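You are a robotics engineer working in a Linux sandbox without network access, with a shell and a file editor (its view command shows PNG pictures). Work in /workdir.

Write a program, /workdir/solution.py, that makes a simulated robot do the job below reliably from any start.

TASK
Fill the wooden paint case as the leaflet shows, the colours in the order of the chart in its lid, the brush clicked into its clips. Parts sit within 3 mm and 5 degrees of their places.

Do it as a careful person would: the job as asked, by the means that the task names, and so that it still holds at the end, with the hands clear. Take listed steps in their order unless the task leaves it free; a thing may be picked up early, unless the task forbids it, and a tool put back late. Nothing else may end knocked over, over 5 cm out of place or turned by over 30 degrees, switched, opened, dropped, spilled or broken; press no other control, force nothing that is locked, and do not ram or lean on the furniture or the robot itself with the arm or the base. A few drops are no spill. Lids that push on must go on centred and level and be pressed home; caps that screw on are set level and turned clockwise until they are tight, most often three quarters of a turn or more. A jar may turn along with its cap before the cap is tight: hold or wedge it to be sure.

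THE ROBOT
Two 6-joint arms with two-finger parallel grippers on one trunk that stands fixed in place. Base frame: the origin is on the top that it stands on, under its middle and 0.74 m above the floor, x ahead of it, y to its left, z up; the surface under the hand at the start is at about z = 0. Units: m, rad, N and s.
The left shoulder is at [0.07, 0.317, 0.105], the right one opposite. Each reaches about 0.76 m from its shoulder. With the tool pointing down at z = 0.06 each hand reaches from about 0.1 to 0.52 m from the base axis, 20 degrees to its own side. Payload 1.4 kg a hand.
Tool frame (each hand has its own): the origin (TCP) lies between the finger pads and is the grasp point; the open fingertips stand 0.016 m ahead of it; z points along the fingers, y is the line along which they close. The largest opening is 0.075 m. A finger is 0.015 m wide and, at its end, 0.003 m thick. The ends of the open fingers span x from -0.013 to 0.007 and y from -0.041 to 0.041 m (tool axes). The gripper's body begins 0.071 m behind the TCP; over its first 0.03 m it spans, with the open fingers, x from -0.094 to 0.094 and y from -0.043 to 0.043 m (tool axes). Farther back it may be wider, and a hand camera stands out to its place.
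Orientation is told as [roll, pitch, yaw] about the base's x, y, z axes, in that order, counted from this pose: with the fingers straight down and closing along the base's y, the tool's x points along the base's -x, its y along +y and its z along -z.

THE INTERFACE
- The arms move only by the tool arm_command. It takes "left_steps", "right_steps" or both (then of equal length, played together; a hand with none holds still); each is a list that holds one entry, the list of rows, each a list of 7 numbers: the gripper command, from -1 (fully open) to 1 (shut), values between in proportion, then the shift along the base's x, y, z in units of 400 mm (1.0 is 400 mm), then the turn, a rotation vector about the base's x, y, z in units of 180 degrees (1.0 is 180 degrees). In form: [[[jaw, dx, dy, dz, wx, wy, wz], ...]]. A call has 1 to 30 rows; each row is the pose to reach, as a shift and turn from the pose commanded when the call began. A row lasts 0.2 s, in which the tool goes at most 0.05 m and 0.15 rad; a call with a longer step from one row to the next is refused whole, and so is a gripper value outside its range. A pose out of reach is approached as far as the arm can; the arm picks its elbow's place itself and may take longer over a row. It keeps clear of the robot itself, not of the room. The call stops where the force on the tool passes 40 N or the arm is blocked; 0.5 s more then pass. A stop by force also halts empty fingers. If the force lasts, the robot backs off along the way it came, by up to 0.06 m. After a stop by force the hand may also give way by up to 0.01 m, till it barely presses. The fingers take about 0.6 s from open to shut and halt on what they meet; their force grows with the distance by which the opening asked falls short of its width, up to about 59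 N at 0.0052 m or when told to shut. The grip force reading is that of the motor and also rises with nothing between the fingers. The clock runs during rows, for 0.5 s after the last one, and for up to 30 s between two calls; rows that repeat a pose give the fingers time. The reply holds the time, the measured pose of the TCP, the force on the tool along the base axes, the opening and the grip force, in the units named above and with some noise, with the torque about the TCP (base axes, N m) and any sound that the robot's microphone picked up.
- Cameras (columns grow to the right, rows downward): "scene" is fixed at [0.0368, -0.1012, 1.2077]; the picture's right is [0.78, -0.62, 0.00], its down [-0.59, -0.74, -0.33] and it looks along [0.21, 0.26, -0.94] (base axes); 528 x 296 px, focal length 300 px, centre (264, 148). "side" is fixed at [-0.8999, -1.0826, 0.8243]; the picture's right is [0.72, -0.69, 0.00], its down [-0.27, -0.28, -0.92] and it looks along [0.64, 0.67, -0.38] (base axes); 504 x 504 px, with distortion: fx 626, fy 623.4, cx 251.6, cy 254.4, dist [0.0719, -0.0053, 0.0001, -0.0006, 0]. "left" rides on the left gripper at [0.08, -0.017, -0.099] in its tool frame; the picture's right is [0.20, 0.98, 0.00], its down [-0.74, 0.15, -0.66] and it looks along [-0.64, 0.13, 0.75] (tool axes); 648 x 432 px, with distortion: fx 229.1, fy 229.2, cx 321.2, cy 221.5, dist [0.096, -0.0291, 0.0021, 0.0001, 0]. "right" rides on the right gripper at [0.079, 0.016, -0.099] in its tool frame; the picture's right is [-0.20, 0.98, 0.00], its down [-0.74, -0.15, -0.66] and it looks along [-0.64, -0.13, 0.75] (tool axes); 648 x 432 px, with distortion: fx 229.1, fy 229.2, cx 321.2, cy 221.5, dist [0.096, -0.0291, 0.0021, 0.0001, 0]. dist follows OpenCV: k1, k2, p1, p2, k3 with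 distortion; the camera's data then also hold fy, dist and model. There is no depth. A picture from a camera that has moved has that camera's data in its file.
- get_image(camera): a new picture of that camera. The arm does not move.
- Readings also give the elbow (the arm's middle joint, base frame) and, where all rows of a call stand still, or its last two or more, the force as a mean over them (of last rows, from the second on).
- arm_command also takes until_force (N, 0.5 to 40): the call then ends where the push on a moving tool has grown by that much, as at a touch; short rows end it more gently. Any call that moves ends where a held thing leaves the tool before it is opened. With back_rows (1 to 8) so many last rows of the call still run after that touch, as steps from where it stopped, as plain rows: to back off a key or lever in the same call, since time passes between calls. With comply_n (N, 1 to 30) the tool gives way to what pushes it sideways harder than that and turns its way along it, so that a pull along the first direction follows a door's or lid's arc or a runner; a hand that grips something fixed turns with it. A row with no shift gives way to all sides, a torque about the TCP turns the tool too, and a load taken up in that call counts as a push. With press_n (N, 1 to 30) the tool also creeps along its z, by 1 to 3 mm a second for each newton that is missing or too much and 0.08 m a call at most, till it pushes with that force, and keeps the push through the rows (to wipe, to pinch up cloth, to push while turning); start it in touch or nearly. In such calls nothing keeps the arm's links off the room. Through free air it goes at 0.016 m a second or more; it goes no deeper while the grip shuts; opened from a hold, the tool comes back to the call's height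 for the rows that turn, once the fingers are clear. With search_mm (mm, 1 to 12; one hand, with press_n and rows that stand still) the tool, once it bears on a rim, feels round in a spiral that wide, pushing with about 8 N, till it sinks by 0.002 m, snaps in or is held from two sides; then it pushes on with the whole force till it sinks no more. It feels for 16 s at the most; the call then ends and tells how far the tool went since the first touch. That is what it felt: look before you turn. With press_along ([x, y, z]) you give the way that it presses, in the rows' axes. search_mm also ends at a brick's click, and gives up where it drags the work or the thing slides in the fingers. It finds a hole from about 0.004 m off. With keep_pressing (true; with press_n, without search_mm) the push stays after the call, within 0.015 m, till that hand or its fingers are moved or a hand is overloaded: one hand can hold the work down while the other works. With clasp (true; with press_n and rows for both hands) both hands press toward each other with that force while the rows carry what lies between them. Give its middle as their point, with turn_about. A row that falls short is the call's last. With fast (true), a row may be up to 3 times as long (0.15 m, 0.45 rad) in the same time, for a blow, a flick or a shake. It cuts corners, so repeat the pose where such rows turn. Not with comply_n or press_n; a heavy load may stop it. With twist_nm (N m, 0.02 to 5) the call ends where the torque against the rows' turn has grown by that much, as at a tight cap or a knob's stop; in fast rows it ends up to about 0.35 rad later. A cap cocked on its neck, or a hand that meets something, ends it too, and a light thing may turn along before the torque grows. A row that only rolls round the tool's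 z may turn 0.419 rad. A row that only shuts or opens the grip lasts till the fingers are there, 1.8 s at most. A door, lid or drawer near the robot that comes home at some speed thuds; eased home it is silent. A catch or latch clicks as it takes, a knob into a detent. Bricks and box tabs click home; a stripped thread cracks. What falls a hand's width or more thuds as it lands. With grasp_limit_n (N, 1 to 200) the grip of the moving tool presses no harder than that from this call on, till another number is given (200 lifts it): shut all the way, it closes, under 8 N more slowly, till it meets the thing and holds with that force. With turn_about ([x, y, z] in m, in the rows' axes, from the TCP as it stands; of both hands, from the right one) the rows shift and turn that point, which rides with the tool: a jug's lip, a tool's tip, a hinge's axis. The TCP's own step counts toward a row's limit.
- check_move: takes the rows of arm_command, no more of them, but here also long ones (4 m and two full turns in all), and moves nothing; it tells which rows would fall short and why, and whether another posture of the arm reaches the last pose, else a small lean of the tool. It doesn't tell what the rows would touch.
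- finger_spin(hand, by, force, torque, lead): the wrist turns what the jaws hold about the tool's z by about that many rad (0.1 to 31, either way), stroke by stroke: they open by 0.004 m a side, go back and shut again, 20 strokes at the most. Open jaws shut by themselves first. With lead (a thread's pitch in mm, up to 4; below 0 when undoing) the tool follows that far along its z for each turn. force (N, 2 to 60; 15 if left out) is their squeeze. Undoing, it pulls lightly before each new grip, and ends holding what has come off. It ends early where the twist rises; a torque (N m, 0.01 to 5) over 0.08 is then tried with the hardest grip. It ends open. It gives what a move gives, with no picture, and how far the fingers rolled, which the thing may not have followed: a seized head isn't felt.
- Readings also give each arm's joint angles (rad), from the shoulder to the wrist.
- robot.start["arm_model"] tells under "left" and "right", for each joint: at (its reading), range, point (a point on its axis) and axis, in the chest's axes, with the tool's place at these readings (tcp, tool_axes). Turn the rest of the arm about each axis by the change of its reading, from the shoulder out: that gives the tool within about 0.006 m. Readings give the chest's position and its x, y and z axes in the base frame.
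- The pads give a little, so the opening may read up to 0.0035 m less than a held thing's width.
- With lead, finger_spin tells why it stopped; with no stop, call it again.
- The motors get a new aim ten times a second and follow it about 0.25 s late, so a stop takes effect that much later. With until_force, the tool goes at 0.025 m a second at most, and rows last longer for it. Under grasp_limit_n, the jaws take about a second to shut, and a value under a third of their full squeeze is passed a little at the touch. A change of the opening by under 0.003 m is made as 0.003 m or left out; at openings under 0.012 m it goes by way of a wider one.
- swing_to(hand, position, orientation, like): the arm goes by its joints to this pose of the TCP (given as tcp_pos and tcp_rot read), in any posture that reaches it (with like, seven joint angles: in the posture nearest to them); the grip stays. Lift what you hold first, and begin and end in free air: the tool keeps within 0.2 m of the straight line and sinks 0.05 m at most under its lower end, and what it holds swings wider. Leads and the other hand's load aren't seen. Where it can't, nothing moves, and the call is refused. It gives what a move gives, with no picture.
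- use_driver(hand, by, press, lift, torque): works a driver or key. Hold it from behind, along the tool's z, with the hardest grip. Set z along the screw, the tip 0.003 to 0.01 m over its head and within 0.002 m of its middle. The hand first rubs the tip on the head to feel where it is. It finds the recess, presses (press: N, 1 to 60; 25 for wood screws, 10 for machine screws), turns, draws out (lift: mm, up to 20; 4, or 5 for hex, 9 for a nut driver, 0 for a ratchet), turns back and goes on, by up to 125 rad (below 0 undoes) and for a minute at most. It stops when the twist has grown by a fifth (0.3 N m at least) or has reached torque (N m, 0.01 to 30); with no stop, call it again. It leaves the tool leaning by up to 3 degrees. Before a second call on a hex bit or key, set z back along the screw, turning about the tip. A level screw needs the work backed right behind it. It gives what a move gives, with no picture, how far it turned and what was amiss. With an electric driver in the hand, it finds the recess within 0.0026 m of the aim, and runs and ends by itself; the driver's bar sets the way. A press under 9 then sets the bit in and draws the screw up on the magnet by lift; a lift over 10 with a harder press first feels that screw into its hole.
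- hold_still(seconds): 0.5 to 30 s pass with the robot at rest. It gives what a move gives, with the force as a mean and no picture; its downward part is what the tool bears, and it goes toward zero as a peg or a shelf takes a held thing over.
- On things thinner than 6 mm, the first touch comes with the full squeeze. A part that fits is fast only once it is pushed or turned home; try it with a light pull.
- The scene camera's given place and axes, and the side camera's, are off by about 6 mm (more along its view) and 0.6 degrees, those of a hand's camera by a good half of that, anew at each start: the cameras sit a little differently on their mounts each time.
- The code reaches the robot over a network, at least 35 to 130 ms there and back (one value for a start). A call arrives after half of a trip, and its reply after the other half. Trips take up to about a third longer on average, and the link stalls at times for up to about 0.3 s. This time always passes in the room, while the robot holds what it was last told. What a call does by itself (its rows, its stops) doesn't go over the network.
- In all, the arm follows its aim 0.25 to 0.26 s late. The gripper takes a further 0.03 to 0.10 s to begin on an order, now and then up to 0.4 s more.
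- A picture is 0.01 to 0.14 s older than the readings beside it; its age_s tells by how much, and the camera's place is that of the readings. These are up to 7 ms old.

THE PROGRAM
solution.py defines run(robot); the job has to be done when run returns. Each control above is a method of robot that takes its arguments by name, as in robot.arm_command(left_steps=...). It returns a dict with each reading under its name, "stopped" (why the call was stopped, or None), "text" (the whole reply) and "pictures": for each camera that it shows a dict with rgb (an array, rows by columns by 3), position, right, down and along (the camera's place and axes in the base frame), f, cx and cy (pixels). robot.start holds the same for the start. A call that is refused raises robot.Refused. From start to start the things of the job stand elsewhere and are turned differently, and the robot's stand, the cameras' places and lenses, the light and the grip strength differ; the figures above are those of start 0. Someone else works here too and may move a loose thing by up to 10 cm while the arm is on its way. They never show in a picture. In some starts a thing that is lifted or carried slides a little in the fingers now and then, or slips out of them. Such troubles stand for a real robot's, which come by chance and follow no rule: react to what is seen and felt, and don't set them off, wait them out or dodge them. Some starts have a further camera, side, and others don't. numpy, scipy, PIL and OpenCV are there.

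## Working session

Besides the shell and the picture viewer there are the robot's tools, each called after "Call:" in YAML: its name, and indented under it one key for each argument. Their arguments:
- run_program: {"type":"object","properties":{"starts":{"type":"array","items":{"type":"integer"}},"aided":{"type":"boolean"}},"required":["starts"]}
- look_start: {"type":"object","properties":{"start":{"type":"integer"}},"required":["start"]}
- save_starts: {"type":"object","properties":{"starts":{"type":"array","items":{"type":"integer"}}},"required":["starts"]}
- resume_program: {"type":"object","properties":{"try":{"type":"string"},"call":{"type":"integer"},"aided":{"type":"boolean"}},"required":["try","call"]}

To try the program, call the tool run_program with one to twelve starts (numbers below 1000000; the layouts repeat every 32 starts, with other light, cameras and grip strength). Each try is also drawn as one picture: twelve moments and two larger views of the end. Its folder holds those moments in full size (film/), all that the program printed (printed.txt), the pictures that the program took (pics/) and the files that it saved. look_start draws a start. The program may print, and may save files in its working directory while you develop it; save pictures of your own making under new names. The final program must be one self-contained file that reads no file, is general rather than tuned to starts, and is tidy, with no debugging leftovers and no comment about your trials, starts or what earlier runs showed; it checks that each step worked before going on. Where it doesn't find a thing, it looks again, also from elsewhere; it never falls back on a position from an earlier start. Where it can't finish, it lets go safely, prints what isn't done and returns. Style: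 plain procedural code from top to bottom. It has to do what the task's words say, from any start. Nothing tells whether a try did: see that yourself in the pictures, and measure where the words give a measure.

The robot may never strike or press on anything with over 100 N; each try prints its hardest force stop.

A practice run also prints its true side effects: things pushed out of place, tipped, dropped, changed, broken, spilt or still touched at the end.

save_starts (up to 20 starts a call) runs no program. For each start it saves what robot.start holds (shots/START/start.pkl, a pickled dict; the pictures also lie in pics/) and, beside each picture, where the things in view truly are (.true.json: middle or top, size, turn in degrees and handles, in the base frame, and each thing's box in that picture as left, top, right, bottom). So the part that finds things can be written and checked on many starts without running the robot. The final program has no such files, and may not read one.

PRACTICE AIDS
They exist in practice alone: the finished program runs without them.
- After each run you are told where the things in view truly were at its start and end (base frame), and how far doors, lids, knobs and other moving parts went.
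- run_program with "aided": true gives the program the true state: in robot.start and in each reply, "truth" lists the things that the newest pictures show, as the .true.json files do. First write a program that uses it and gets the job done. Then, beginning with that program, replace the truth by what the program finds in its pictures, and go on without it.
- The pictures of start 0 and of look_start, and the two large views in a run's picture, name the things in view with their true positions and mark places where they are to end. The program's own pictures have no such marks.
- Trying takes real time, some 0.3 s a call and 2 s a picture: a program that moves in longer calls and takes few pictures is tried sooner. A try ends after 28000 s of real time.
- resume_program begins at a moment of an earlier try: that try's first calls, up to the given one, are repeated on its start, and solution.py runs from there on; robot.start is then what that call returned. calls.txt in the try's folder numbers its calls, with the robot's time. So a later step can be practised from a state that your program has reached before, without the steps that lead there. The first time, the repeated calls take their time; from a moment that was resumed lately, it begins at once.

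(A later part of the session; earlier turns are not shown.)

```bash
cd /workdir && cat dbg.py && cat t10.py && cat s5.py && cat q0.py
```

```text
import pickle,time
np.set_printoptions(precision=1,suppress=True,linewidth=170,legacy='1.25')
TRUE={};CALLS=[0];LOG=[];FITS=[];TAG=[''];LAST=[0];JL=[];SEEN=set()
CAP=[1150]
def say(*a):open('log.txt','a').write(' '.join(str(x) for x in a)+'\n')
class Enough(BaseException):pass
class Spy:
    def __init__(s,r):s.r=r;s.start=r.start;s.Refused=r.Refused;s.keep(r.start);s.clock=0
    def keep(s,rep):
        for t in rep.get('truth') or []:TRUE[t['name']]=t
    def __getattr__(s,n):
        def f(**k):
            if CALLS[0]>CAP[0]:raise Enough()
            rep=getattr(s.r,n)(**k);CALLS[0]+=1;s.keep(rep);s.clock=rep.get('clock',s.clock)
            odd=[l for l in rep.get('text','').split('\n') if n!='get_image' and not l.startswith(('left_','right_','clock','chest','left joints allow','right joints allow','stops so far','head pan')) and l.strip()]+[k for k in rep if k not in SEEN and not SEEN.add(k) and CALLS[0]>3 and k!='taken' and 'mean' not in k and 'allow' not in k]
            if rep.get('stopped') or odd:say('   !!',CALLS[0],str(rep.get('stopped'))[:70],str(odd)[:200])
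            return rep
        return f
def tname(t):return {'case':'wooden paint case','insert':'white pan insert'}.get(t.name,t.name+' paint pan')
def tpose(t):
    x=TRUE.get(tname(t));return None if x is None else flat(*x['centre'][:2],x['yaw']*DEG,x['centre'][2]-{'case':.013,'insert':.0155,'pan':.008}[t.kind])
def mmdeg(T):return twist(T)*np.r_[[1e3]*3,[1/DEG]*3]
def slim(v):
    w=Bag(**{k:x for k,x in vars(v).items() if k not in('pans','to_edge','edge_pixels','telling','busy')});w.hand=v.arm.name;w.arm=None
    w.rgb=cv2.imencode('.jpg',v.rgb.astype(np.uint8),[1,97,cv2.IMWRITE_JPEG_SAMPLING_FACTOR,cv2.IMWRITE_JPEG_SAMPLING_FACTOR_444])[1];w.mask=cv2.imencode('.png',v.mask)[1];w.labels=None;return w
def save(tag,pix=False):
    d=dict(vars(world));d['robot']=None;R=[(v,v.rgb,v.mask,v.labels) for v in world.views]
    for v,r,m,l in R:
        if pix and r is not None:v.rgb=r.astype(np.uint8)
        else:v.rgb=v.mask=v.labels=None
    pickle.dump((d,TRUE),open(tag+'.pkl','wb'))
    for v,r,m,l in R:v.rgb,v.mask,v.labels=r,m,l
def report():
    P=[(t,tpose(t)) for t in world.things.values() if t.pose is not None and tpose(t) is not None]
    if len(P)>3:
        A=np.array([T[:2,3] for t,T in P]);B=np.array([t.pose[:2,3] for t,T in P]);ok=norm(A-B)<.04
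        a,b=(A-A[ok].mean(0))@[1,1j],(B-B[ok].mean(0))@[1,1j];ang=np.angle((b*a.conj())[ok].sum());e=np.abs(a*np.exp(1j*ang)-b)*1e3
        say('  err median',np.median(e).round(1),'bad',[(t.name,x.round(1)) for (t,T),x in zip(P,e) if x>2.5])
    say('  views',len(world.views),'missing',[t.name for t in world.things.values() if t.pose is None],'clock',world.robot.clock,'calls',CALLS[0],'cpu',round(time.process_time()),'MB',__import__('resource').getrusage(0).ru_maxrss//1024)
def wrap(name):
    def deco(g):
        f=globals()[name];globals()[name]=lambda *a,**k:g(f,*a,**k)
    return deco
@wrap('measure')
def _(f,view,thing,pose,spread):
    r=f(view,thing,pose,spread)
    if TAG[0]:
        if LAST[0] is not view:LAST[0]=view;FITS.append((slim(view),TAG[0],CALLS[0],[]))
        FITS[-1][3].append((thing.name,thing.kind+'!'*bool(thing.fallen),inv(view.pose)@pose,r and r.pose,r and r.support,r and r.share));thing.dbg=r and (round(r.support,2),round(r.share,2))
    return r
@wrap('play')
def _(f,arm,*a,**k):
    r=f(arm,*a,**k);JL.append((CALLS[0],arm.name,arm.aim,arm.q,arm.force,np.array(r[arm.name+'_ft_torque']),arm.width));return r
def rel(t):
    H=world.things[SEATS[t.name].parent].pose@SEATS[t.name].home
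    return min((mmdeg(inv(H)@t.pose@S) for S in TURNS[t.kind]),key=lambda x:norm(x[3:]))
def f1(x):return '['+' '.join('%.1f'%v for v in x)+']'
@wrap('look_at_load')
def _(f,arm):
    t=arm.held;old=t.gripped;v=f(arm);F=FITS[-1][3]
    say('   c%d load'%CALLS[0],[x[4] and round(x[4],2) for x in F[:2]],'SLID'*(old is not t.gripped),f1(mmdeg(t.in_hand@inv(old))),'w%.1f'%(arm.width*1e3),'F',f1(arm.force));return v
@wrap('locate')
def _(f,view,thing,*a):
    old=thing.pose;r=f(view,thing,*a);h=view.arm.held
    say('   c%d loc'%CALLS[0],thing.name,getattr(thing,'dbg',0),f1(mmdeg(inv(old)@thing.pose)) if r else 'FAILED','rel '+f1(rel(h)) if h else '');return r
@wrap('lose')
def _(f,t):say('   LOST',t.name,getattr(t,'dbg',0));f(t)
@wrap('plan_pick')
def _(f,t,*a,**k):
    TAG[0]=t.name;t0=time.process_time();p=f(t,*a,**k)
    say(t.name,'call',CALLS[0],p and (p.arm.name,round(p.cost,1),'w',round(p.grip['width']*1e3),'lean',round(np.arcsin((t.pose@p.hold)[2,0])/DEG),'FALLEN'*bool(t.fallen),'via spot' if p.spots else ''),'%.1fs'%(time.process_time()-t0));return p
@wrap('off_seat')
def _(f,t,pose):
    r=f(t,pose)
    if t.held:say('   c%d IN'%CALLS[0],t.name,f1([r[0]*1e3,r[1]*1e3,r[2]/DEG]),'ok' if r[0]<.007 and r[1]<.0043 else 'MISSED')
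    return r
@wrap('click_in')
def _(f,arm,tools):r=f(arm,tools);say('   c%d CLICK'%CALLS[0],r);return r
@wrap('put_in')
def _(f,arm):
    r=f(arm)
    if not r:say('   NO WAY IN')
    return r
@wrap('seek')
def _(f,t):say('   SEEK',t.name,CALLS[0]);TAG[0]='seek';f(t);say('   found',t.pose is not None)
@wrap('slide_case')
def _(f,goal):
    c=world.things['case'];say('SLIDE',CALLS[0],f1(mmdeg(inv(c.pose)@goal)),[t.name for t in in_the_way(goal)]);f(goal);say('   slid',f1(mmdeg(inv(goal)@c.pose)))
@wrap('better_case_pose')
def _(f,t):t0=time.process_time();r=f(t);say('   better case pose',r is not None,'%.1fs'%(time.process_time()-t0));return r
@wrap('check_seat')
def _(f,view,t):
    r=f(view,t);par=world.things[SEATS[t.name].parent];F=[x for x in FITS[-1][3] if x[0]==t.name and x[3] is not None][-2:]
    say('   c%d seat'%CALLS[0],t.name,t.done,'n%d'%len(view),'' if r else 'OPEN',*['%.2f/%.2f %s'%(x[4],x[5],f1(mmdeg(inv(x[2])@x[3])[:5])) for x in F],
        'TRUE '+f1(mmdeg(inv(tpose(par)@SEATS[t.name].home)@tpose(t))[:3]) if tpose(t) is not None and tpose(par) is not None else '');return r
@wrap('drag')
def _(f,t,p):say('DRAG',CALLS[0],t.name,round(p.cost,1),truly(t));f(t,p);say('   dragged',truly(t))
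@wrap('survey')
def _(f):f();report();save('survey',True)
def print(*a):say('PRINT',CALLS[0],*a)
@wrap('run')
def _(f,robot):
    try:f(Spy(robot));report()
    except Enough:say('CAP');report()
    except Exception:
        import traceback;say('CRASH',traceback.format_exc())
    finally:finish();save('end')
def finish():
    pickle.dump(FITS,open('fits.pkl','wb'));pickle.dump(JL,open('joints.pkl','wb'));say('DONE',len(contents()),[n for n in SEATS if not world.things[n].done])
def truly(t):
    x=TRUE.get(tname(t));c=tpose(world.things['case'])
    return '' if x is None else 'true %s tilt %s in case frame %s'%(x['centre'],x.get('tilt'),f1(apply(inv(c),[x['centre']])[0]*1e3) if c is not None else '')
@wrap('search_fallen')
def _(f,t,views,lying):
    t0=time.process_time();P,sc=f(t,views,lying);tag='fallen%d'%CALLS[0];save(tag);pickle.dump((t.name,[slim(v) for v in views],P,sc),open(tag+'v.pkl','wb'))
    say('   c%d FALLEN'%CALLS[0],t.name,lying.__name__[6:],round(sc,2),P is not None and (f1(P[:3,3]*1e3),'up',f1(P[2,:3])),'last',f1(t.last[:3,3]*1e3),truly(t),'%.1fs'%(time.process_time()-t0));return P,sc
@wrap('carry_on')
def _(f,t):
    if not any(a.held for a in world.arms):save('at%d'%CALLS[0])
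    f(t)
@wrap('slide_in')
def _(f,arm,tools,lead):
    n=len(JL);f(arm,tools,lead);say('   pecks',[f1((true_tool(arm,j[3])-tools[DIPPED])[:3,3]*1e3) for j in JL[n:]])
@wrap('set_down')
def _(f,arm,spots):t=arm.held;f(arm,spots);say('   c%d DOWN'%CALLS[0],t.name,t.fallen,truly(t))
def resume(robot,f):
    d,T=pickle.load(open(f,'rb'));vars(world).update(d);TRUE.update(T);world.robot=Spy(robot)
    world.heard='';world.case_shift=getattr(world,'case_shift',np.zeros(3));note(robot.start)

PLAN={};DROPPED=set();DR=[None]
@wrap('set_up_arms')
def _(f,robot):
    DR[0]=R=np.random.default_rng(int(abs(robot.start['pictures']['scene']['position'][0])*1e4));CAP[0]=1350
    c=tpose(world.things['case'])
    hard=c is not None and min(norm(c[:2,3]-[.433,.256]),norm(c[:2,3]-[.557,-.015]))<.02
    if not hard:
        PLAN[(list(CHART)[4:]+['eraser']*3)[R.integers(13)]]='seat';PLAN['brush']=['rest','rest','table','case'][R.integers(4)]
    say('PLAN',PLAN);f(robot)
@wrap('put_in')
def _(f,arm):
    t=arm.held;R=DR[0]
    if t.name in PLAN and t.name not in DROPPED and np.isfinite(held_costs(arm,seat_paths(t))).any():
        DROPPED.add(t.name);how=PLAN[t.name]
        base=tool_now(arm) if how in('table','rest') else seat_paths(t)[held_costs(arm,seat_paths(t)).argmin(),ABOVE]@inv(t.in_hand)
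        s={'rest':.002,'seat':.003,'table':.05,'case':.02}[how]
        T=shift(*R.normal(size=(2,300))*s,R.uniform(-.012,.0,300) if s<.01 else R.uniform(.0,.04,300))@base
        q=readings_for(arm,T);ok=(room_for(arm,.01)(q)>.003)
        if ok.any():
            travel(arm,q[ok][0]);say('DROP',t.name,CALLS[0],f1((tool_now(arm)@t.in_hand)[:3,3]*1e3));set_jaws(arm,arm.width+.012);arm.width=0
            raise Trouble('dropped on purpose')
    return f(arm)
from q0 import *
import sys,re
def at(run,c):
    n=max(int(re.findall(r'at(\d+)',f)[0]) for f in glob.glob(f'runs/{run}/at*.pkl') if int(re.findall(r'at(\d+)',f)[0])<=c);restore(f'runs/{run}/at{n}.pkl');return n
def closest(arm,q,w,skip):
    b,h,t=arm_balls(arm,q[None],np.array([w]));out=[]
    for nm,B in(('body',b[0]),('hand',h[0]),('tips',t[0])):
        for th in world.things.values():
            if th.pose is None or th.name in skip:continue
            for k,bl in enumerate(placed(th.kind,th.pose)):
                d=distances(B[:,None],[bl]);i=d.argmin()
                if d[i]<.006:out.append((round(d[i]*1e3,1),nm,th.name,k,(apply(inv(true_tool(arm,q)),B[i:i+1,:3])[0]*1e3).round().astype(int).tolist()))
    return sorted(out)[:3]
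if __name__=='__main__':
    run='018_start1';JL=pickle.load(open(f'runs/{run}/joints.pkl','rb'))
    for name,cs in(('pink',(161,162,165,173,174,175)),('purple',(193,194,197,206,207))):
        at(run,cs[0])
        for j in JL:
            if j[0] in cs:
                arm=world.arms[j[1]=='right'];print(name,j[0],j[4],j[5]*100,closest(arm,j[3],j[6]+.001,[name]))
    F=fits(run,(160,166,172,176,192,198,205,209))
    show([draw(e,(200,20,440,200),3,False) for e in F][::2]+[draw(e,(200,20,440,200),3,False) for e in F][1::2],4)
    cv2.imwrite('v/a.png',cv2.resize(cv2.imread('v/a.png'),None,fx=.6,fy=.6,interpolation=cv2.INTER_AREA))
from p0 import *
exec(open('dbg.py').read().split('def wrap')[0]);say=print
def replay(s):
    lay_out();st,log,r=pickle.load(open(f'runs/007_start{s}/log.pkl','rb'));setup(st);first_glance(Bag(start=st))
    for h,p,way,aim,q,tr in log:
        a=world.arms[h=='right'];a.way=way;world.views.append(as_view(p,a))
    TRUE.clear()
    for f in glob.glob(f'shots/{s}/pics/*.true.json'):
        for t in json.load(open(f))['things']:TRUE[t['name']]=t
    calibrate_on_colours()
    for v in world.views:extend_table(v)
    identify(world.views);world.robot=Bag(clock=0);calibrate_on_things()
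def crop(v,pose,kind,half=40,k=3,txt='',more=()):
    c=project(v,pose[None,:3,3]+[0,0,.01])[0];c=np.int32(np.clip(c,half,np.array([648,432])-half))
    im=u8(cv2.resize(np.float32(v.rgb[c[1]-half:c[1]+half,c[0]-half:c[0]+half]),None,fx=k,fy=k,interpolation=cv2.INTER_CUBIC))
    for P,kd,col in [(pose,kind,(0,255,0))]+[(P,kd,(255,0,255)) for P,kd in more]:
      if kd:
        for u in (project(v,apply(P,edges_of(kd,inv(v.pose)@P)[:,:3]))-c+half+.5)*k-.5:
            if np.abs(u).max()<2000:cv2.circle(im,tuple(np.int32(u*16)),10,col,-1,cv2.LINE_AA,4)
    cv2.putText(im,txt,(2,12),0,.42,(0,255,255),1);return im
def best_views(pose,n,but=None):
    q=sight_quality(np.array([v.pose for v in world.views]),pose[None,:3,3]+[0,0,.03],tall_blocks(but))[:,0];return [world.views[k] for k in np.argsort(-q)[:n]]
def restore(f):
    d,T=pickle.load(open(f,'rb'));vars(world).update(d);TRUE.clear();TRUE.update(T);world.robot=Bag(clock=0)
    for v in world.views:v.rgb=None if v.rgb is None else np.float32(v.rgb)
    for a in world.arms:a.caution=getattr(a,'caution',0)
    for t in world.things.values():vars(t).update({k:x for k,x in dict(last=None,body=None,held=False,fallen=False,holds_tried=[],unseen=1).items() if not hasattr(t,k)})
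def fits(run,calls=None):
    F=pickle.load(open(f'runs/{run}/fits.pkl','rb'))
    F=[e for e in F if calls is None or e[2] in calls]
    for v,*_ in F:v.rgb=np.float32(cv2.imdecode(v.rgb,1));v.mask=cv2.imdecode(v.mask,0)
    return F
def draw(e,box=None,k=2,over=True):
    v,tag,c,F=e;x0,y0,x1,y1=box or (0,0,648,300)
    im=u8(cv2.resize(np.float32(v.rgb[y0:y1,x0:x1]),None,fx=k,fy=k,interpolation=cv2.INTER_CUBIC))
    for n,kd,g,P,s,sh in F if over else []:
        if P is not None:
            for u in (pixels(v,apply(P,edges_of(kd.strip('!'),P,'!' in kd)[:,:3]))-[x0,y0]+.5)*k-.5:
                if np.abs(u).max()<3000:cv2.circle(im,tuple(np.int32(u*16)),10,(0,255,0) if s>SUPPORT[kd.strip('!')] else (0,0,255),-1,cv2.LINE_AA,4)
    cv2.putText(im,f'{tag} c{c} '+' '.join(f'{n[:3]} {s:.2f}' for n,kd,g,P,s,sh in F if s is not None),(2,12),0,.45,(0,255,255),1);return im
def show(ims,cols):cv2.imwrite('v/a.png',mont(ims,cols))
def misses(view,T,edges,reach=2.):
    offsets,strength,slope=edge_profiles(view,T,edges,reach+.5)
    peaks=(strength[:,1:-1]>=strength[:,:-2])&(strength[:,1:-1]>strength[:,2:])
    k=(peaks*np.minimum(strength[:,1:-1],40)*np.exp(-(offsets[1:-1]/reach)**2)).argmax(1)
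    a,b,c=(strength[np.arange(len(k)),k+j] for j in range(3))
    miss=offsets[k+1]+.25*np.clip((a-c)/np.minimum(a-2*b+c,-1e-6),-1,1);found=peaks[np.arange(len(k)),k]&(b>4)
    return miss,found*np.minimum(b/15,1),slope,b
def tune(items,model,p,sd,rounds=8):
    # items: [view,T_cam,blocks,spread]; model(p,eye)->edges (same rows for all p)
    p=np.array(p,float)
    for r in range(rounds):
        H=np.diag(np.array(sd,float)**-2.);g=np.zeros(len(p));tot=[]
        for it in items:
            v,T,bl,sp=it;eye=inv(T)[:3,3];E=model(p,eye);ok=in_sight(v,apply(v.pose@T,E[:,:3]),bl)
            if ok.sum()<16:continue
            E=E[ok];m,w,S,_=misses(v,T,E,3 if r<2 else 2);w=w/(1+(m/(1.2 if r<3 else .6))**2)**2
            Jp=np.array([((model(p+1e-3*e,eye)[ok,:3]-E[:,:3])*S[:,:3]).sum(1)/1e-3 for e in np.eye(len(p))]).T
            A=np.c_[S,E[:,9]];W=inv(sp);P0=np.zeros((7,7));P0[:6,:6]=W.T@W*.16;P0[6,6]=2
            AA=A.T@(A*w[:,None])+P0;AJ=A.T@(Jp*w[:,None]);Am=A.T@(w*m)
            H+=Jp.T@(Jp*w[:,None])-AJ.T@np.linalg.solve(AA,AJ);g+=Jp.T@(w*m)-AJ.T@np.linalg.solve(AA,Am);it.append((AA,AJ,Am));tot.append(np.median(np.abs(m[w>.05])))
        d=np.linalg.solve(H,g);p+=d
        for it in items:
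            if len(it)>4:AA,AJ,Am=it.pop();it[1]=it[1]@motion(np.linalg.solve(AA,Am-AJ@d)[:6])
    print('p',np.round(p,2).tolist(),'sd',np.round(.3*np.sqrt(np.diag(inv(H))),2).tolist(),'miss',np.round(np.mean(tot),3),len(tot));return p
```

```bash
cd /workdir && cat src/j_handle.py src/z_run.py
```

```text
# ---------------------------------------------------------------- handling the parts

def tool_now(arm):
    return true_tool(arm, arm.q)


def steer(arm, tools, pushes=None, pace=.012):
    """Move through true tool poses, allowing for sag and friction; at each, push with the given force."""
    aims, q, drag = [arm.aim], arm.q, arm.drag
    for tool, push in zip(tools, np.zeros((len(tools), 3)) if pushes is None else pushes):
        goal = readings_for(arm, tool)
        q, drag = goal, np.clip(drag + 4 * (goal - q), -FRICTION, FRICTION)
        aims.append(np.clip(goal + arm.sag + drag + give(goal, push), LOWER - .01, UPPER + .01))
    return play(arm, [q for a, b in zip(aims, aims[1:]) for q in eased(arm, a, b, pace)] + aims[-1:])


def reach(arm, tool, tolerance=1.2 * MM):
    """Bring the tool to a pose in free air."""
    for _ in range(5):
        steer(arm, [tool])
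        note_sag(arm, .6)
        if norm((tool - tool_now(arm))[:3, 3] * [1, 1, .7]) < tolerance:
            break


def relax(arm):
    """Stop pushing."""
    steer(arm, [tool_now(arm)], [[0, 0, -.3]])


def draw_back(arm):
    """Raise the tool: straight up if that is within reach and has room, or else at a slant."""
    size = np.linspace(0, 1.5, 150)
    jolt = RANDOM.normal(size=(len(size), 6)) * size[:, None] * [.012, .012, 0, .04, .1, .03]
    ends = shift(jolt[:, 0], jolt[:, 1], HOVER) @ tool_now(arm) @ motion(jolt * [0, 0, 0, 1, 1, 1])
    start = np.clip(arm.q, LOWER, UPPER)
    steps = start + np.multiply.outer([.2, .4, .7, 1], readings_for(arm, ends) - start)
    room = room_for(arm, floor=0.)(steps.reshape(-1, 6)).reshape(4, -1)
    steer(arm, [ends[(np.minimum(room, .005).sum(0) - .005 * size).argmax()]])


def set_jaws(arm, opening, **options):
    play(arm, [arm.aim] * 3, opening, **options)


def locate(view, thing, spread=spread_of(2, 1.5, .5, 2)):
    """Bring a thing's pose up to date; tells whether the picture bears it out."""
    fit = thing.pose is not None and measure(view, thing, thing.pose, spread)
    if fit and fit.support > SUPPORT[thing.kind]:
        set_pose(thing, fit.place)
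        return True
    return False


# How far a part may be from where it was gripped, in the tool's axes: as it is, and after it has slid.
IN_GRIP = np.diag(np.r_[np.array([1.2, .4, 1.2]) * MM, np.array([.6, 2, .6]) * DEG])
SLID = np.diag(np.r_[np.array([4, .6, 4]) * MM, np.array([1.5, 10, 1.5]) * DEG])


def look_at_load(arm):
    """Take a picture and measure how the part sits in the fingers."""
    thing, view = arm.held, look(arm)
    if arm.width < .003:
        raise Trouble(f'the {thing.name} has slipped out')
    tool = view.pose @ inv(true_mount(arm))
    tight, loose = (measure(view, thing, tool @ thing.gripped, adjoint(inv(thing.gripped)) @ s) for s in (IN_GRIP, SLID))
    if tight and loose.support > SUPPORT[thing.kind] and loose.clarity > tight.clarity + .1:
        thing.in_hand = thing.gripped = true_mount(arm) @ loose.pose
    elif tight and tight.support > SUPPORT[thing.kind]:
        thing.in_hand = true_mount(arm) @ tight.pose
    thing.pose = tool @ thing.in_hand
    return view


def take_hold(thing, pick):
    """Go to the part, making sure of its place on the way, and shut the fingers on it."""
    arm, width = pick.arm, pick.grip['width']

    def tool(distance):
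        return along(pick.way, distance) @ settled(thing.pose) @ pick.hold

    travel(arm, readings_for(arm, tool(HOVER)), width + PICK_GAP)
    planned, view = thing.pose, look(arm)
    learn_from(view)
    if not locate(view, thing, spread_of(3, 2, .5, 4)):
        thing.pose = None if thing.fallen else thing.pose
        lose(world.things['case'] if thing.done else thing)
        identify([view])
        raise Trouble(f'the {thing.name} is not where it was')
    if norm(twist(inv(planned) @ thing.pose) * [1, 1, .7, .05, .05, .05 * (thing.kind != 'dipper')]) > .012:
        raise Trouble(f'the {thing.name} has been moved')
    reach(arm, tool(.016), 2 * MM)
    if not locate(look(arm), thing):
        raise Trouble(f'the {thing.name} is out of sight')
    reach(arm, tool(0))
    if thing.kind == 'brush' and apply(pick.grip['pose'], TIP)[:, 2].min() > -.004:
        steer(arm, [tool(0)], [[0, 0, -1.5]])  # it lies flat, so the fingertips go right down
    set_jaws(arm, 0, grasp_limit_n=SQUEEZE[thing.kind])
    if not .5 * width - .001 < arm.width < width + .004:
        raise Trouble(f'the {thing.name} is not between the fingers')


def pick_up(thing, pick):
    arm = pick.arm
    thing.holds_tried, thing.ways_tried = thing.holds_tried + [pick.grip['pose']], []
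    take_hold(thing, pick)
    error = twist(inv(tool_now(arm)) @ settled(thing.pose) @ pick.hold)
    thing.in_hand = thing.gripped = motion(error * [1, 0, 1, 0, 1, 0]) @ inv(pick.hold)
    arm.held, thing.held, thing.body = thing, True, None
    steer(arm, [along(pick.way, HOVER) @ tool_now(arm)], pace=.02)
    look_at_load(arm)


def held_costs(arm, paths):
    grip = np.array([(inv(arm.held.in_hand), arm.width + .001, 0)], GRIP)
    return put_costs(arm, paths, grip, obstacles(arm, [arm.held.name]), SLACK)[:, 0]


def let_go(arm, thing):
    """Open as far as there is room, and draw back."""
    relax(arm)
    widths = arm.width + np.array([.0045, .007, .01, .014])
    room = clearance(arm, np.tile(np.clip(arm.q, LOWER, UPPER), (len(widths), 1)), widths, obstacles(arm, [thing.name]))
    set_jaws(arm, widths[max(0, (room > min(.0015, room[0] - 1e-4)).sum() - 1) * (room[0] > .0005)])
    arm.held, thing.held = None, False
    draw_back(arm)


def set_down(arm, spots):
    """Stand the part on the table, where it can be gripped anew; or, if this grip can't, tip it toward upright."""
    thing, (paths, onward) = arm.held, spots
    rests, extra = shift(0, 0, np.array([0, 5 * MM])), [0, 8]
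    if thing.kind in SMALL:
        turned, left = tipped(thing.kind, thing.in_hand)
        rests, extra = np.vstack([rests, grounded(thing.kind, turned)]), np.r_[extra, left + 6]
    paths = paths[:, None, None] @ TURNS[thing.kind][:, None, None] @ rests[:, None]
    cost = np.broadcast_to(onward[:, None, None] / (1 + 3 * thing.fallen) + extra, paths.shape[:3]).ravel()
    paths = paths.reshape(-1, len(LIFTS), 4, 4)
    cost = cost + held_costs(arm, paths) + RANDOM.uniform(0, .5 * len(thing.holds_tried), len(cost))
    if not np.isfinite(cost).any():
        raise Trouble(f'there is nowhere to set the {thing.name} down')
    path = paths[cost.argmin()]
    travel(arm, readings_for(arm, path[-1] @ inv(thing.in_hand)))
    learn_from(look_at_load(arm))
    reach(arm, path[1] @ inv(thing.in_hand), 2 * MM)
    steer(arm, [path[0] @ inv(thing.in_hand)] * 2, [[0, 0, 0], [0, 0, -1]], .005)
    thing.pose = level(tool_now(arm) @ thing.in_hand, .004 * (thing.kind == 'brush'))
    thing.fallen = thing.kind in SMALL and tilt_of(path[0]) > 10 * DEG
    let_go(arm, thing)
    view = look(arm)
    if thing.fallen or not locate(view, thing, spread_of(3, 2, .5, 5)):
        lose(thing)
        identify([view])


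def off_seat(thing, pose):
    """How far a part at this pose is from its place: sideways, upward and in tilt."""
    place = SEATS[thing.name]
    T = inv(world.things[place.parent].pose @ place.home) @ pose
    return norm(T[:2, 3]), T[2, 3], np.arcsin(min(1, norm(T[2, :1 if thing.kind == 'brush' else 2])))


def slide_in(arm, tools, lead):
    """Dip the leading end in, slide up to the wall and level out, with a light push and a little shaking.

    If the part comes to rest on the rim, it is tried again a little to either side.
    """
    def push(path, steps):
        steer(arm, [path[step[0]] for step in steps], apply(spin(2, lead), np.array(steps)[:, 1:] * [1, 1, -1]), .006)

    across, highest = spin(2, lead)[:3, 1], -np.inf
    across *= np.sign(across @ tools[HOME, :3, 0]) * (1 if arm.held.kind == 'pan' else .6)
    for offset in np.array([.2, 1.5, -1.1, 2.7, -2.3, 0, 3.9, -3.5]) * MM:
        path = along(across, offset) @ tools
        push(path, [(READY, 0, 0, 0), (READY, 0, 0, 0), (DIPPED, 0, 0, 0), (DIPPED, 0, 0, 1), (DIPPED, 0, 1.1, 1.3),
                    (DIPPED, 0, -1.1, 1.3), (DIPPED, 0, 0, 1.3)])
        height = tool_now(arm)[2, 3] - path[DIPPED, 2, 3]
        highest = max(highest, height)
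        if height < max(2.1 * MM, highest - 3 * MM):
            push(path, [(AGAINST, .8, .6, 1.5), (AGAINST, 1.2, -.6, 1.5), (AGAINST, 1.2, 0, 2), (HOME, .5, 0, 2), (HOME, 0, .8, 2.5),
                        (HOME, -.8, 0, 2.5), (HOME, 0, -.8, 2.5), (HOME, .4, 0, 2.5), (HOME, 0, 0, 1.2)])
            return


def click_in(arm, tools):
    """Lay the brush into the clips and press it, harder and harder, until it is heard to snap in."""
    axis, across = (tools[HOME] @ arm.held.in_hand)[:3, :2].T
    world.heard = ''
    for offset in (0, 1.6 * MM, -1.6 * MM):
        home = along(axis, offset) @ tools[HOME]
        steer(arm, [shift(0, 0, 3 * MM) @ home] + [home] * 4,
              np.outer([0, 0, .8, -.8, 0], across) - np.outer([0, 1.5, 2, 2, 2], [0, 0, 1]), .006)
        for force in (12, 19, 26, 32):
            if 'snap' not in world.heard:
                steer(arm, [home], [[0, 0, -force]], .008)
        steer(arm, [home], [[0, 0, -1]])
        if 'snap' in world.heard:
            return True
    return False


def find_parent(view, parent):
    """Make sure of the place of what a part goes into; if it is not there, the case has to be looked for."""
    if not locate(view, parent) and not locate(view, parent, spread_of(6, 5, 1, 3)):
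        lose(world.things['case'])
        identify([view])
        raise Trouble(f'the {parent.name} is not where it was')


def put_in(arm):
    """Put the part into its seat, and let go only when it is seen to be in; False if this grip doesn't get it there."""
    thing = arm.held
    place = SEATS[thing.name]
    parent = world.things[place.parent]
    while len(thing.ways_tried) < 3:
        cost = held_costs(arm, seat_paths(thing)) + sum(2 * (place.leads == lead) for lead in thing.ways_tried)
        if not np.isfinite(cost).any():
            return False
        k = cost.argmin()
        thing.ways_tried.append(place.leads[k])
        travel(arm, readings_for(arm, seat_paths(thing)[k, ABOVE] @ inv(thing.in_hand)))
        view = look_at_load(arm)
        learn_from(view)
        find_parent(view, parent)
        if np.isinf(held_costs(arm, seat_paths(thing)[k, None])[0]):
            continue
        for _ in range(4):
            reach(arm, seat_paths(thing)[k, READY] @ inv(thing.in_hand), .9 * MM)
            locate(look_at_load(arm), parent, spread_of(1, 1, .3, .5))
            if norm((seat_paths(thing)[k, READY] - thing.pose)[:2, 3]) < 1.2 * MM:
                break
        tools = seat_paths(thing)[k] @ inv(thing.in_hand)
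        if thing.kind == 'brush':
            seated = click_in(arm, tools)
        else:
            slide_in(arm, tools, heading(parent.pose) + place.leads[k])
            locate(look_at_load(arm), parent, spread_of(1.5, 1.5, .4, .6))
            sideways, upward, _ = off_seat(thing, thing.pose)
            seated = sideways < 7 * MM and upward < 4.3 * MM
        if seated:
            let_go(arm, thing)
            thing.pose, thing.done, thing.fallen = parent.pose @ place.home, True, False
            check_seat([look(arm)], thing)
            return True
        relax(arm)
        draw_back(arm)
    return False


def fit_at_seat(view, thing):
    """Fit a part in its seat, or near it if that is clearly better; None if the picture doesn't show the seat."""
    place = SEATS[thing.name]
    parent = world.things[place.parent]
    if not locate(view, parent):
        return None
    home, upright = parent.pose @ place.home, Bag(name=thing.name, kind=thing.kind, fallen=False, held=False)
    tight, loose = (measure(view, upright, home, s) for s in (spread_of(.7, .7, 1, 1), spread_of(3, 3, 7, 5)))
    if not tight or tight.share < .4:
        return None
    fit = loose if loose.clarity > max(.7, tight.clarity + .16) else tight
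    fit.offset = inv(home) @ fit.place
    return fit


def check_seat(views, thing):
    """Judge by the middling one of these pictures whether a part sits in its place; False if they leave that open."""
    if thing.kind == 'brush':
        return True
    fits = sorted(filter(None, [fit_at_seat(view, thing) for view in views]), key=lambda fit: fit.support)
    if not fits:
        return False
    place, fit = SEATS[thing.name], fits[(len(fits) - 1) // 2]
    if fit.support > (.85 if thing.kind == 'eraser' else .68):
        home = world.things[place.parent].pose @ place.home
        sideways, upward, tilt = off_seat(thing, home @ fit.offset)
        thing.done = sideways < 2.5 * MM and upward < 2 * MM and tilt < 5 * DEG
        thing.pose, thing.fallen = home if thing.done else home @ fit.offset, False
    elif len(fits) > 2 or fit.support < .7 * SUPPORT[thing.kind]:
        lose(thing)
    else:
        return False
    return True


def drag(thing, pick):
    """Press the fingertips lightly on the part and draw it over the table."""
    arm = pick.arm
    travel(arm, readings_for(arm, along(pick.way, HOVER) @ thing.pose @ pick.hold), 0)
    locate(look(arm), thing, spread_of(4, 2, .5, 4))
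    start = settled(thing.pose) @ pick.hold
    reach(arm, start, 2 * MM)
    steer(arm, [start, along(pick.pull, 1) @ start], [[0, 0, -3]] * 2, .006)
    thing.pose = along(pick.pull, 1) @ thing.pose
    relax(arm)
    draw_back(arm)
    lose(thing)


def put_aside(thing):
    pick = thing.kind in GRIPS and plan_pick(thing, direct=False)
    if not pick:
        raise Trouble(f'the {thing.name} cannot be gripped')
    pick_up(thing, pick)
    set_down(pick.arm, pick.spots)


def in_the_way(goal):
    """The things that the case would run into on its way to this pose."""
    case = world.things['case']
    blocks = [b for share in (.3, .6, 1) for b in placed('case', along((goal - case.pose)[:3, 3], share) @ case.pose)]

    def gap(thing, blocks):
        return distances(as_balls(apply(thing.pose, surface_points(thing.kind))), blocks)

    return [thing for thing in world.things.values() if thing.pose is not None and thing is not case and not thing.done
            and gap(thing, blocks) < min(.006, gap(thing, placed('case', case.pose)) - .001)]


def hardship(thing):
    """How hard it is to get at the part and at its seat. A part that is not found is taken to be under the lid."""
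    case = world.things['case']
    if thing.pose is None:
        return 60 + 500 * world.case_shift @ case.pose[:3, 1]
    pick = best_pick(thing, fallen_grips(thing) if thing.fallen else GRIPS[thing.kind], lambda arm, useful: 0)
    rough = not pick and thing.kind in SMALL and not thing.fallen and best_pick(thing, rough_grips(thing.kind), lambda arm, useful: 5)
    seat_cost = min((seat_costs(arm, thing) + GRIPS[thing.kind]['cost']).min() for arm in world.arms)
    pick = pick or rough or plan_drag(thing)
    return (pick.cost if pick else 60) + min(seat_cost, 60)


def case_astray():
    return norm(world.case_shift) > CASE_PLAY + .005


def better_case_pose(thing):
    """Where the case should stand to make this part easier; None if moving it would not help."""
    case = world.things['case']
    now, best, least = case.pose, None, hardship(thing) - 3 + 25 * case_astray()
    for distance, way in grid([CASE_PLAY, 2 * CASE_PLAY], heading(now) + np.arange(0, 360, 30) * DEG):
        goal = shift(*distance * np.array([np.cos(way), np.sin(way), 0]) - world.case_shift) @ now
        blocking = in_the_way(goal)
        corners = apply(goal, surface_points('case'))
        on_table = (corners[:, :2] @ WALL_NORMALS < world.table_reach).all()
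        free = distances(as_balls(corners), BLOCKS['stand']) > .01 and all(t.kind in GRIPS and t is not thing for t in blocking)
        if on_table and free and norm((goal - now)[:3, 3]) > .01:
            set_pose(case, goal)
            cost = hardship(thing) + len(blocking) + 25 * (distance > CASE_PLAY)
            set_pose(case, now)
            if cost < least:
                best, least = goal, cost
    return best


def slide_case(goal):
    """Clear the way, and slide the case over the table by a clip of the insert."""
    case, insert = world.things['case'], world.things['insert']
    for thing in in_the_way(goal):
        put_aside(thing)
    pick = best_pick(insert, GRIPS['insert'], lambda arm, useful: 0)
    if not pick or in_the_way(goal):
        raise Trouble('the case cannot be moved')
    arm, push = pick.arm, np.array([0, 0, -1.])
    take_hold(insert, pick)
    start, way, case.body = tool_now(arm), (goal - case.pose)[:3, 3] * [1, 1, 0], None
    for share in np.minimum(1, np.arange(1, 36) * .006 / norm(way)):
        steer(arm, [along(way, share) @ start], [push], .006)
        miss = share * way - (tool_now(arm) - start)[:3, 3]
        push[:2] = np.clip(push[:2] + 120 * miss[:2], -12, 12)
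        if share == 1 and norm(miss[:2]) < .003:
            break
    before = case.pose
    set_pose(case, level(tool_now(arm) @ inv(start) @ case.pose))
    world.case_shift = world.case_shift + (case.pose - before)[:3, 3] * [1, 1, 0]
    let_go(arm, insert)
    find_parent(look(arm), insert)


def lay_out():
    """The things of the job, in the leaflet's order."""
    names = ['case', 'leaflet', 'rest', 'insert', *CHART, 'first dipper', 'second dipper', 'eraser', 'brush']
    world.things = {name: Bag(name=name, kind='pan' if name in CHART else name.split()[-1], pose=None,
                              last=None, body=None, held=False, fallen=False, done=False, unseen=1, holds_tried=[])
                    for name in names}
    world.views, world.sightings, world.surveyed, world.case_shift = [], [], False, np.zeros(3)


def first_glance(robot):
    """The table reaches at least as far as the hands start out, and as far as the scene camera shows it."""
    hands = np.array([robot.start[name + '_tcp_pos'][:2] for name in ('left', 'right')])
    world.table_reach = (hands @ WALL_NORMALS).max(0) + .1
    extend_table(as_view(robot.start['pictures']['scene']))


def find_fallen(thing, views, lying, enough):
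    pose, score = search_fallen(thing, views, lying)
    if score > enough + .18 * (thing.kind == 'pan'):
        if thing.kind == 'eraser' and pose[2, 2] < -.5:
            pose = pose @ shift(0, 0, 26 * MM) @ DOWN
        thing.pose, thing.fallen = pose, tilt_of(pose) > 30 * DEG


def seek(thing):
    """Look for a thing that is lost: round its last place first, then behind the lid and all over the table."""
    case = world.things['case']
    views, weights = [], .03 * within_reach(world.arms)
    if thing.last is not None:
        weights = weights + around(thing.last)
    if case.pose is not None and not thing.fallen:
        weights = weights + .15 * sum(around(case.pose @ shift(x, .14, 0), .08) for x in (-.1, 0, .1))
    for count in range(1, 8):
        look_further(world.arms, views, weights * thing.unseen)
        identify(views)
        if thing.pose is None and views and thing.name in SEATS and thing.last is not None:
            if count > 2 and world.things[SEATS[thing.name].parent].pose is not None and off_seat(thing, thing.last)[0] < .03:
                check_seat(views, thing)
            for lying, counts, enough in ((lying_on_table, (3, 5), .41), (lying_in_case, (5,), .3)):
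                if thing.pose is None and thing.kind in SMALL and (count == 7 or thing.fallen and count in counts):
                    find_fallen(thing, views, lying, enough)
        if thing.pose is not None:
            return
    thing.fallen, thing.unseen = False, np.sqrt(thing.unseen) * unseen(views)


def recover():
    """After a trouble: find out what the hands still hold, put that down safely, and get the fingers clear."""
    for arm in world.arms:
        thing = arm.held
        if thing and arm.width < .003:
            thing.pose, thing.held, arm.held = tool_now(arm) @ thing.in_hand, False, None
            thing.fallen, thing.holds_tried = thing.kind in SMALL, []
            lose(thing)
    for arm in world.arms:
        if arm.parked:
            continue
        if not arm.held:
            set_jaws(arm, max(arm.opening, arm.width + .006))
        if tool_now(arm)[2, 3] < .06:
            draw_back(arm)


def attempt(step, *arguments):
    """Do a step; if it goes wrong, say so and get ready to go on."""
    for action in (lambda: step(*arguments), recover, recover):
        try:
            action()
            return
        except (Trouble, world.robot.Refused) as trouble:
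            print(trouble)


def carry_on(thing):
    """Bring a part one stage nearer to its seat."""
    case = world.things['case']
    if case.pose is None:
        seek(case)
    if case.pose is None:
        raise Trouble('the case cannot be found')
    for arm in world.arms:
        if arm.held and not (arm.held is thing and put_in(arm)):
            set_down(arm, free_spots(arm.held))
    if thing.pose is None:
        seek(thing)
    if thing.done:
        return
    pick = None if thing.pose is None else plan_pick(thing)
    if (not pick or pick.cost > 16 and not thing.fallen or case_astray()) and world.things['insert'].done:
        goal = better_case_pose(thing)
        if goal is not None:
            slide_case(goal)
            return
    pull = not pick and thing.pose is not None and plan_drag(thing)
    if pull:
        drag(thing, pull)
        return
    if not pick:
        raise Trouble(f"the {thing.name} cannot be {'found' if thing.pose is None else 'gripped'}")
    pick_up(thing, pick)
    if pick.spots or not put_in(pick.arm):
        set_down(pick.arm, pick.spots or free_spots(thing))


def inspect():
    """Look at the case from above and check every part that has been put in."""
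    views = []
    for _ in range(3):
        look_further(world.arms, views, around(world.things['case'].pose))
    for thing in contents()[1:]:
        quality = sight_quality(np.array([view.pose for view in views]), thing.pose[None, :3, 3] + [0, 0, .016], tall_blocks())
        if not check_seat([views[quality.argmax()]], thing):
            closer = []
            for _ in range(3):
                look_further(world.arms, closer, around(thing.pose, .05))
            check_seat(closer, thing)


def stand_clear(arm):
    if arm.held:
        set_down(arm, free_spots(arm.held))
    park(arm)


def run(robot):
    lay_out()
    first_glance(robot)
    set_up_arms(robot)
    attempt(wake_up)
    attempt(survey)
    world.surveyed = True
    for _ in range(3):
        for name in SEATS:
            thing = world.things[name]
            for _ in range(8):
                if not thing.done and (name == 'insert' or world.things['insert'].done):
                    attempt(carry_on, thing)
        if contents() and world.things['case'].pose is not None and not any(arm.held for arm in world.arms):
            attempt(inspect)
        if len(contents()) == len(SEATS):
            break
    for arm in world.arms:
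        attempt(stand_clear, arm)
    left = [name for name in SEATS if not world.things[name].done]
    print('not done: ' + ', '.join(left) if left else 'The case is filled.')
```

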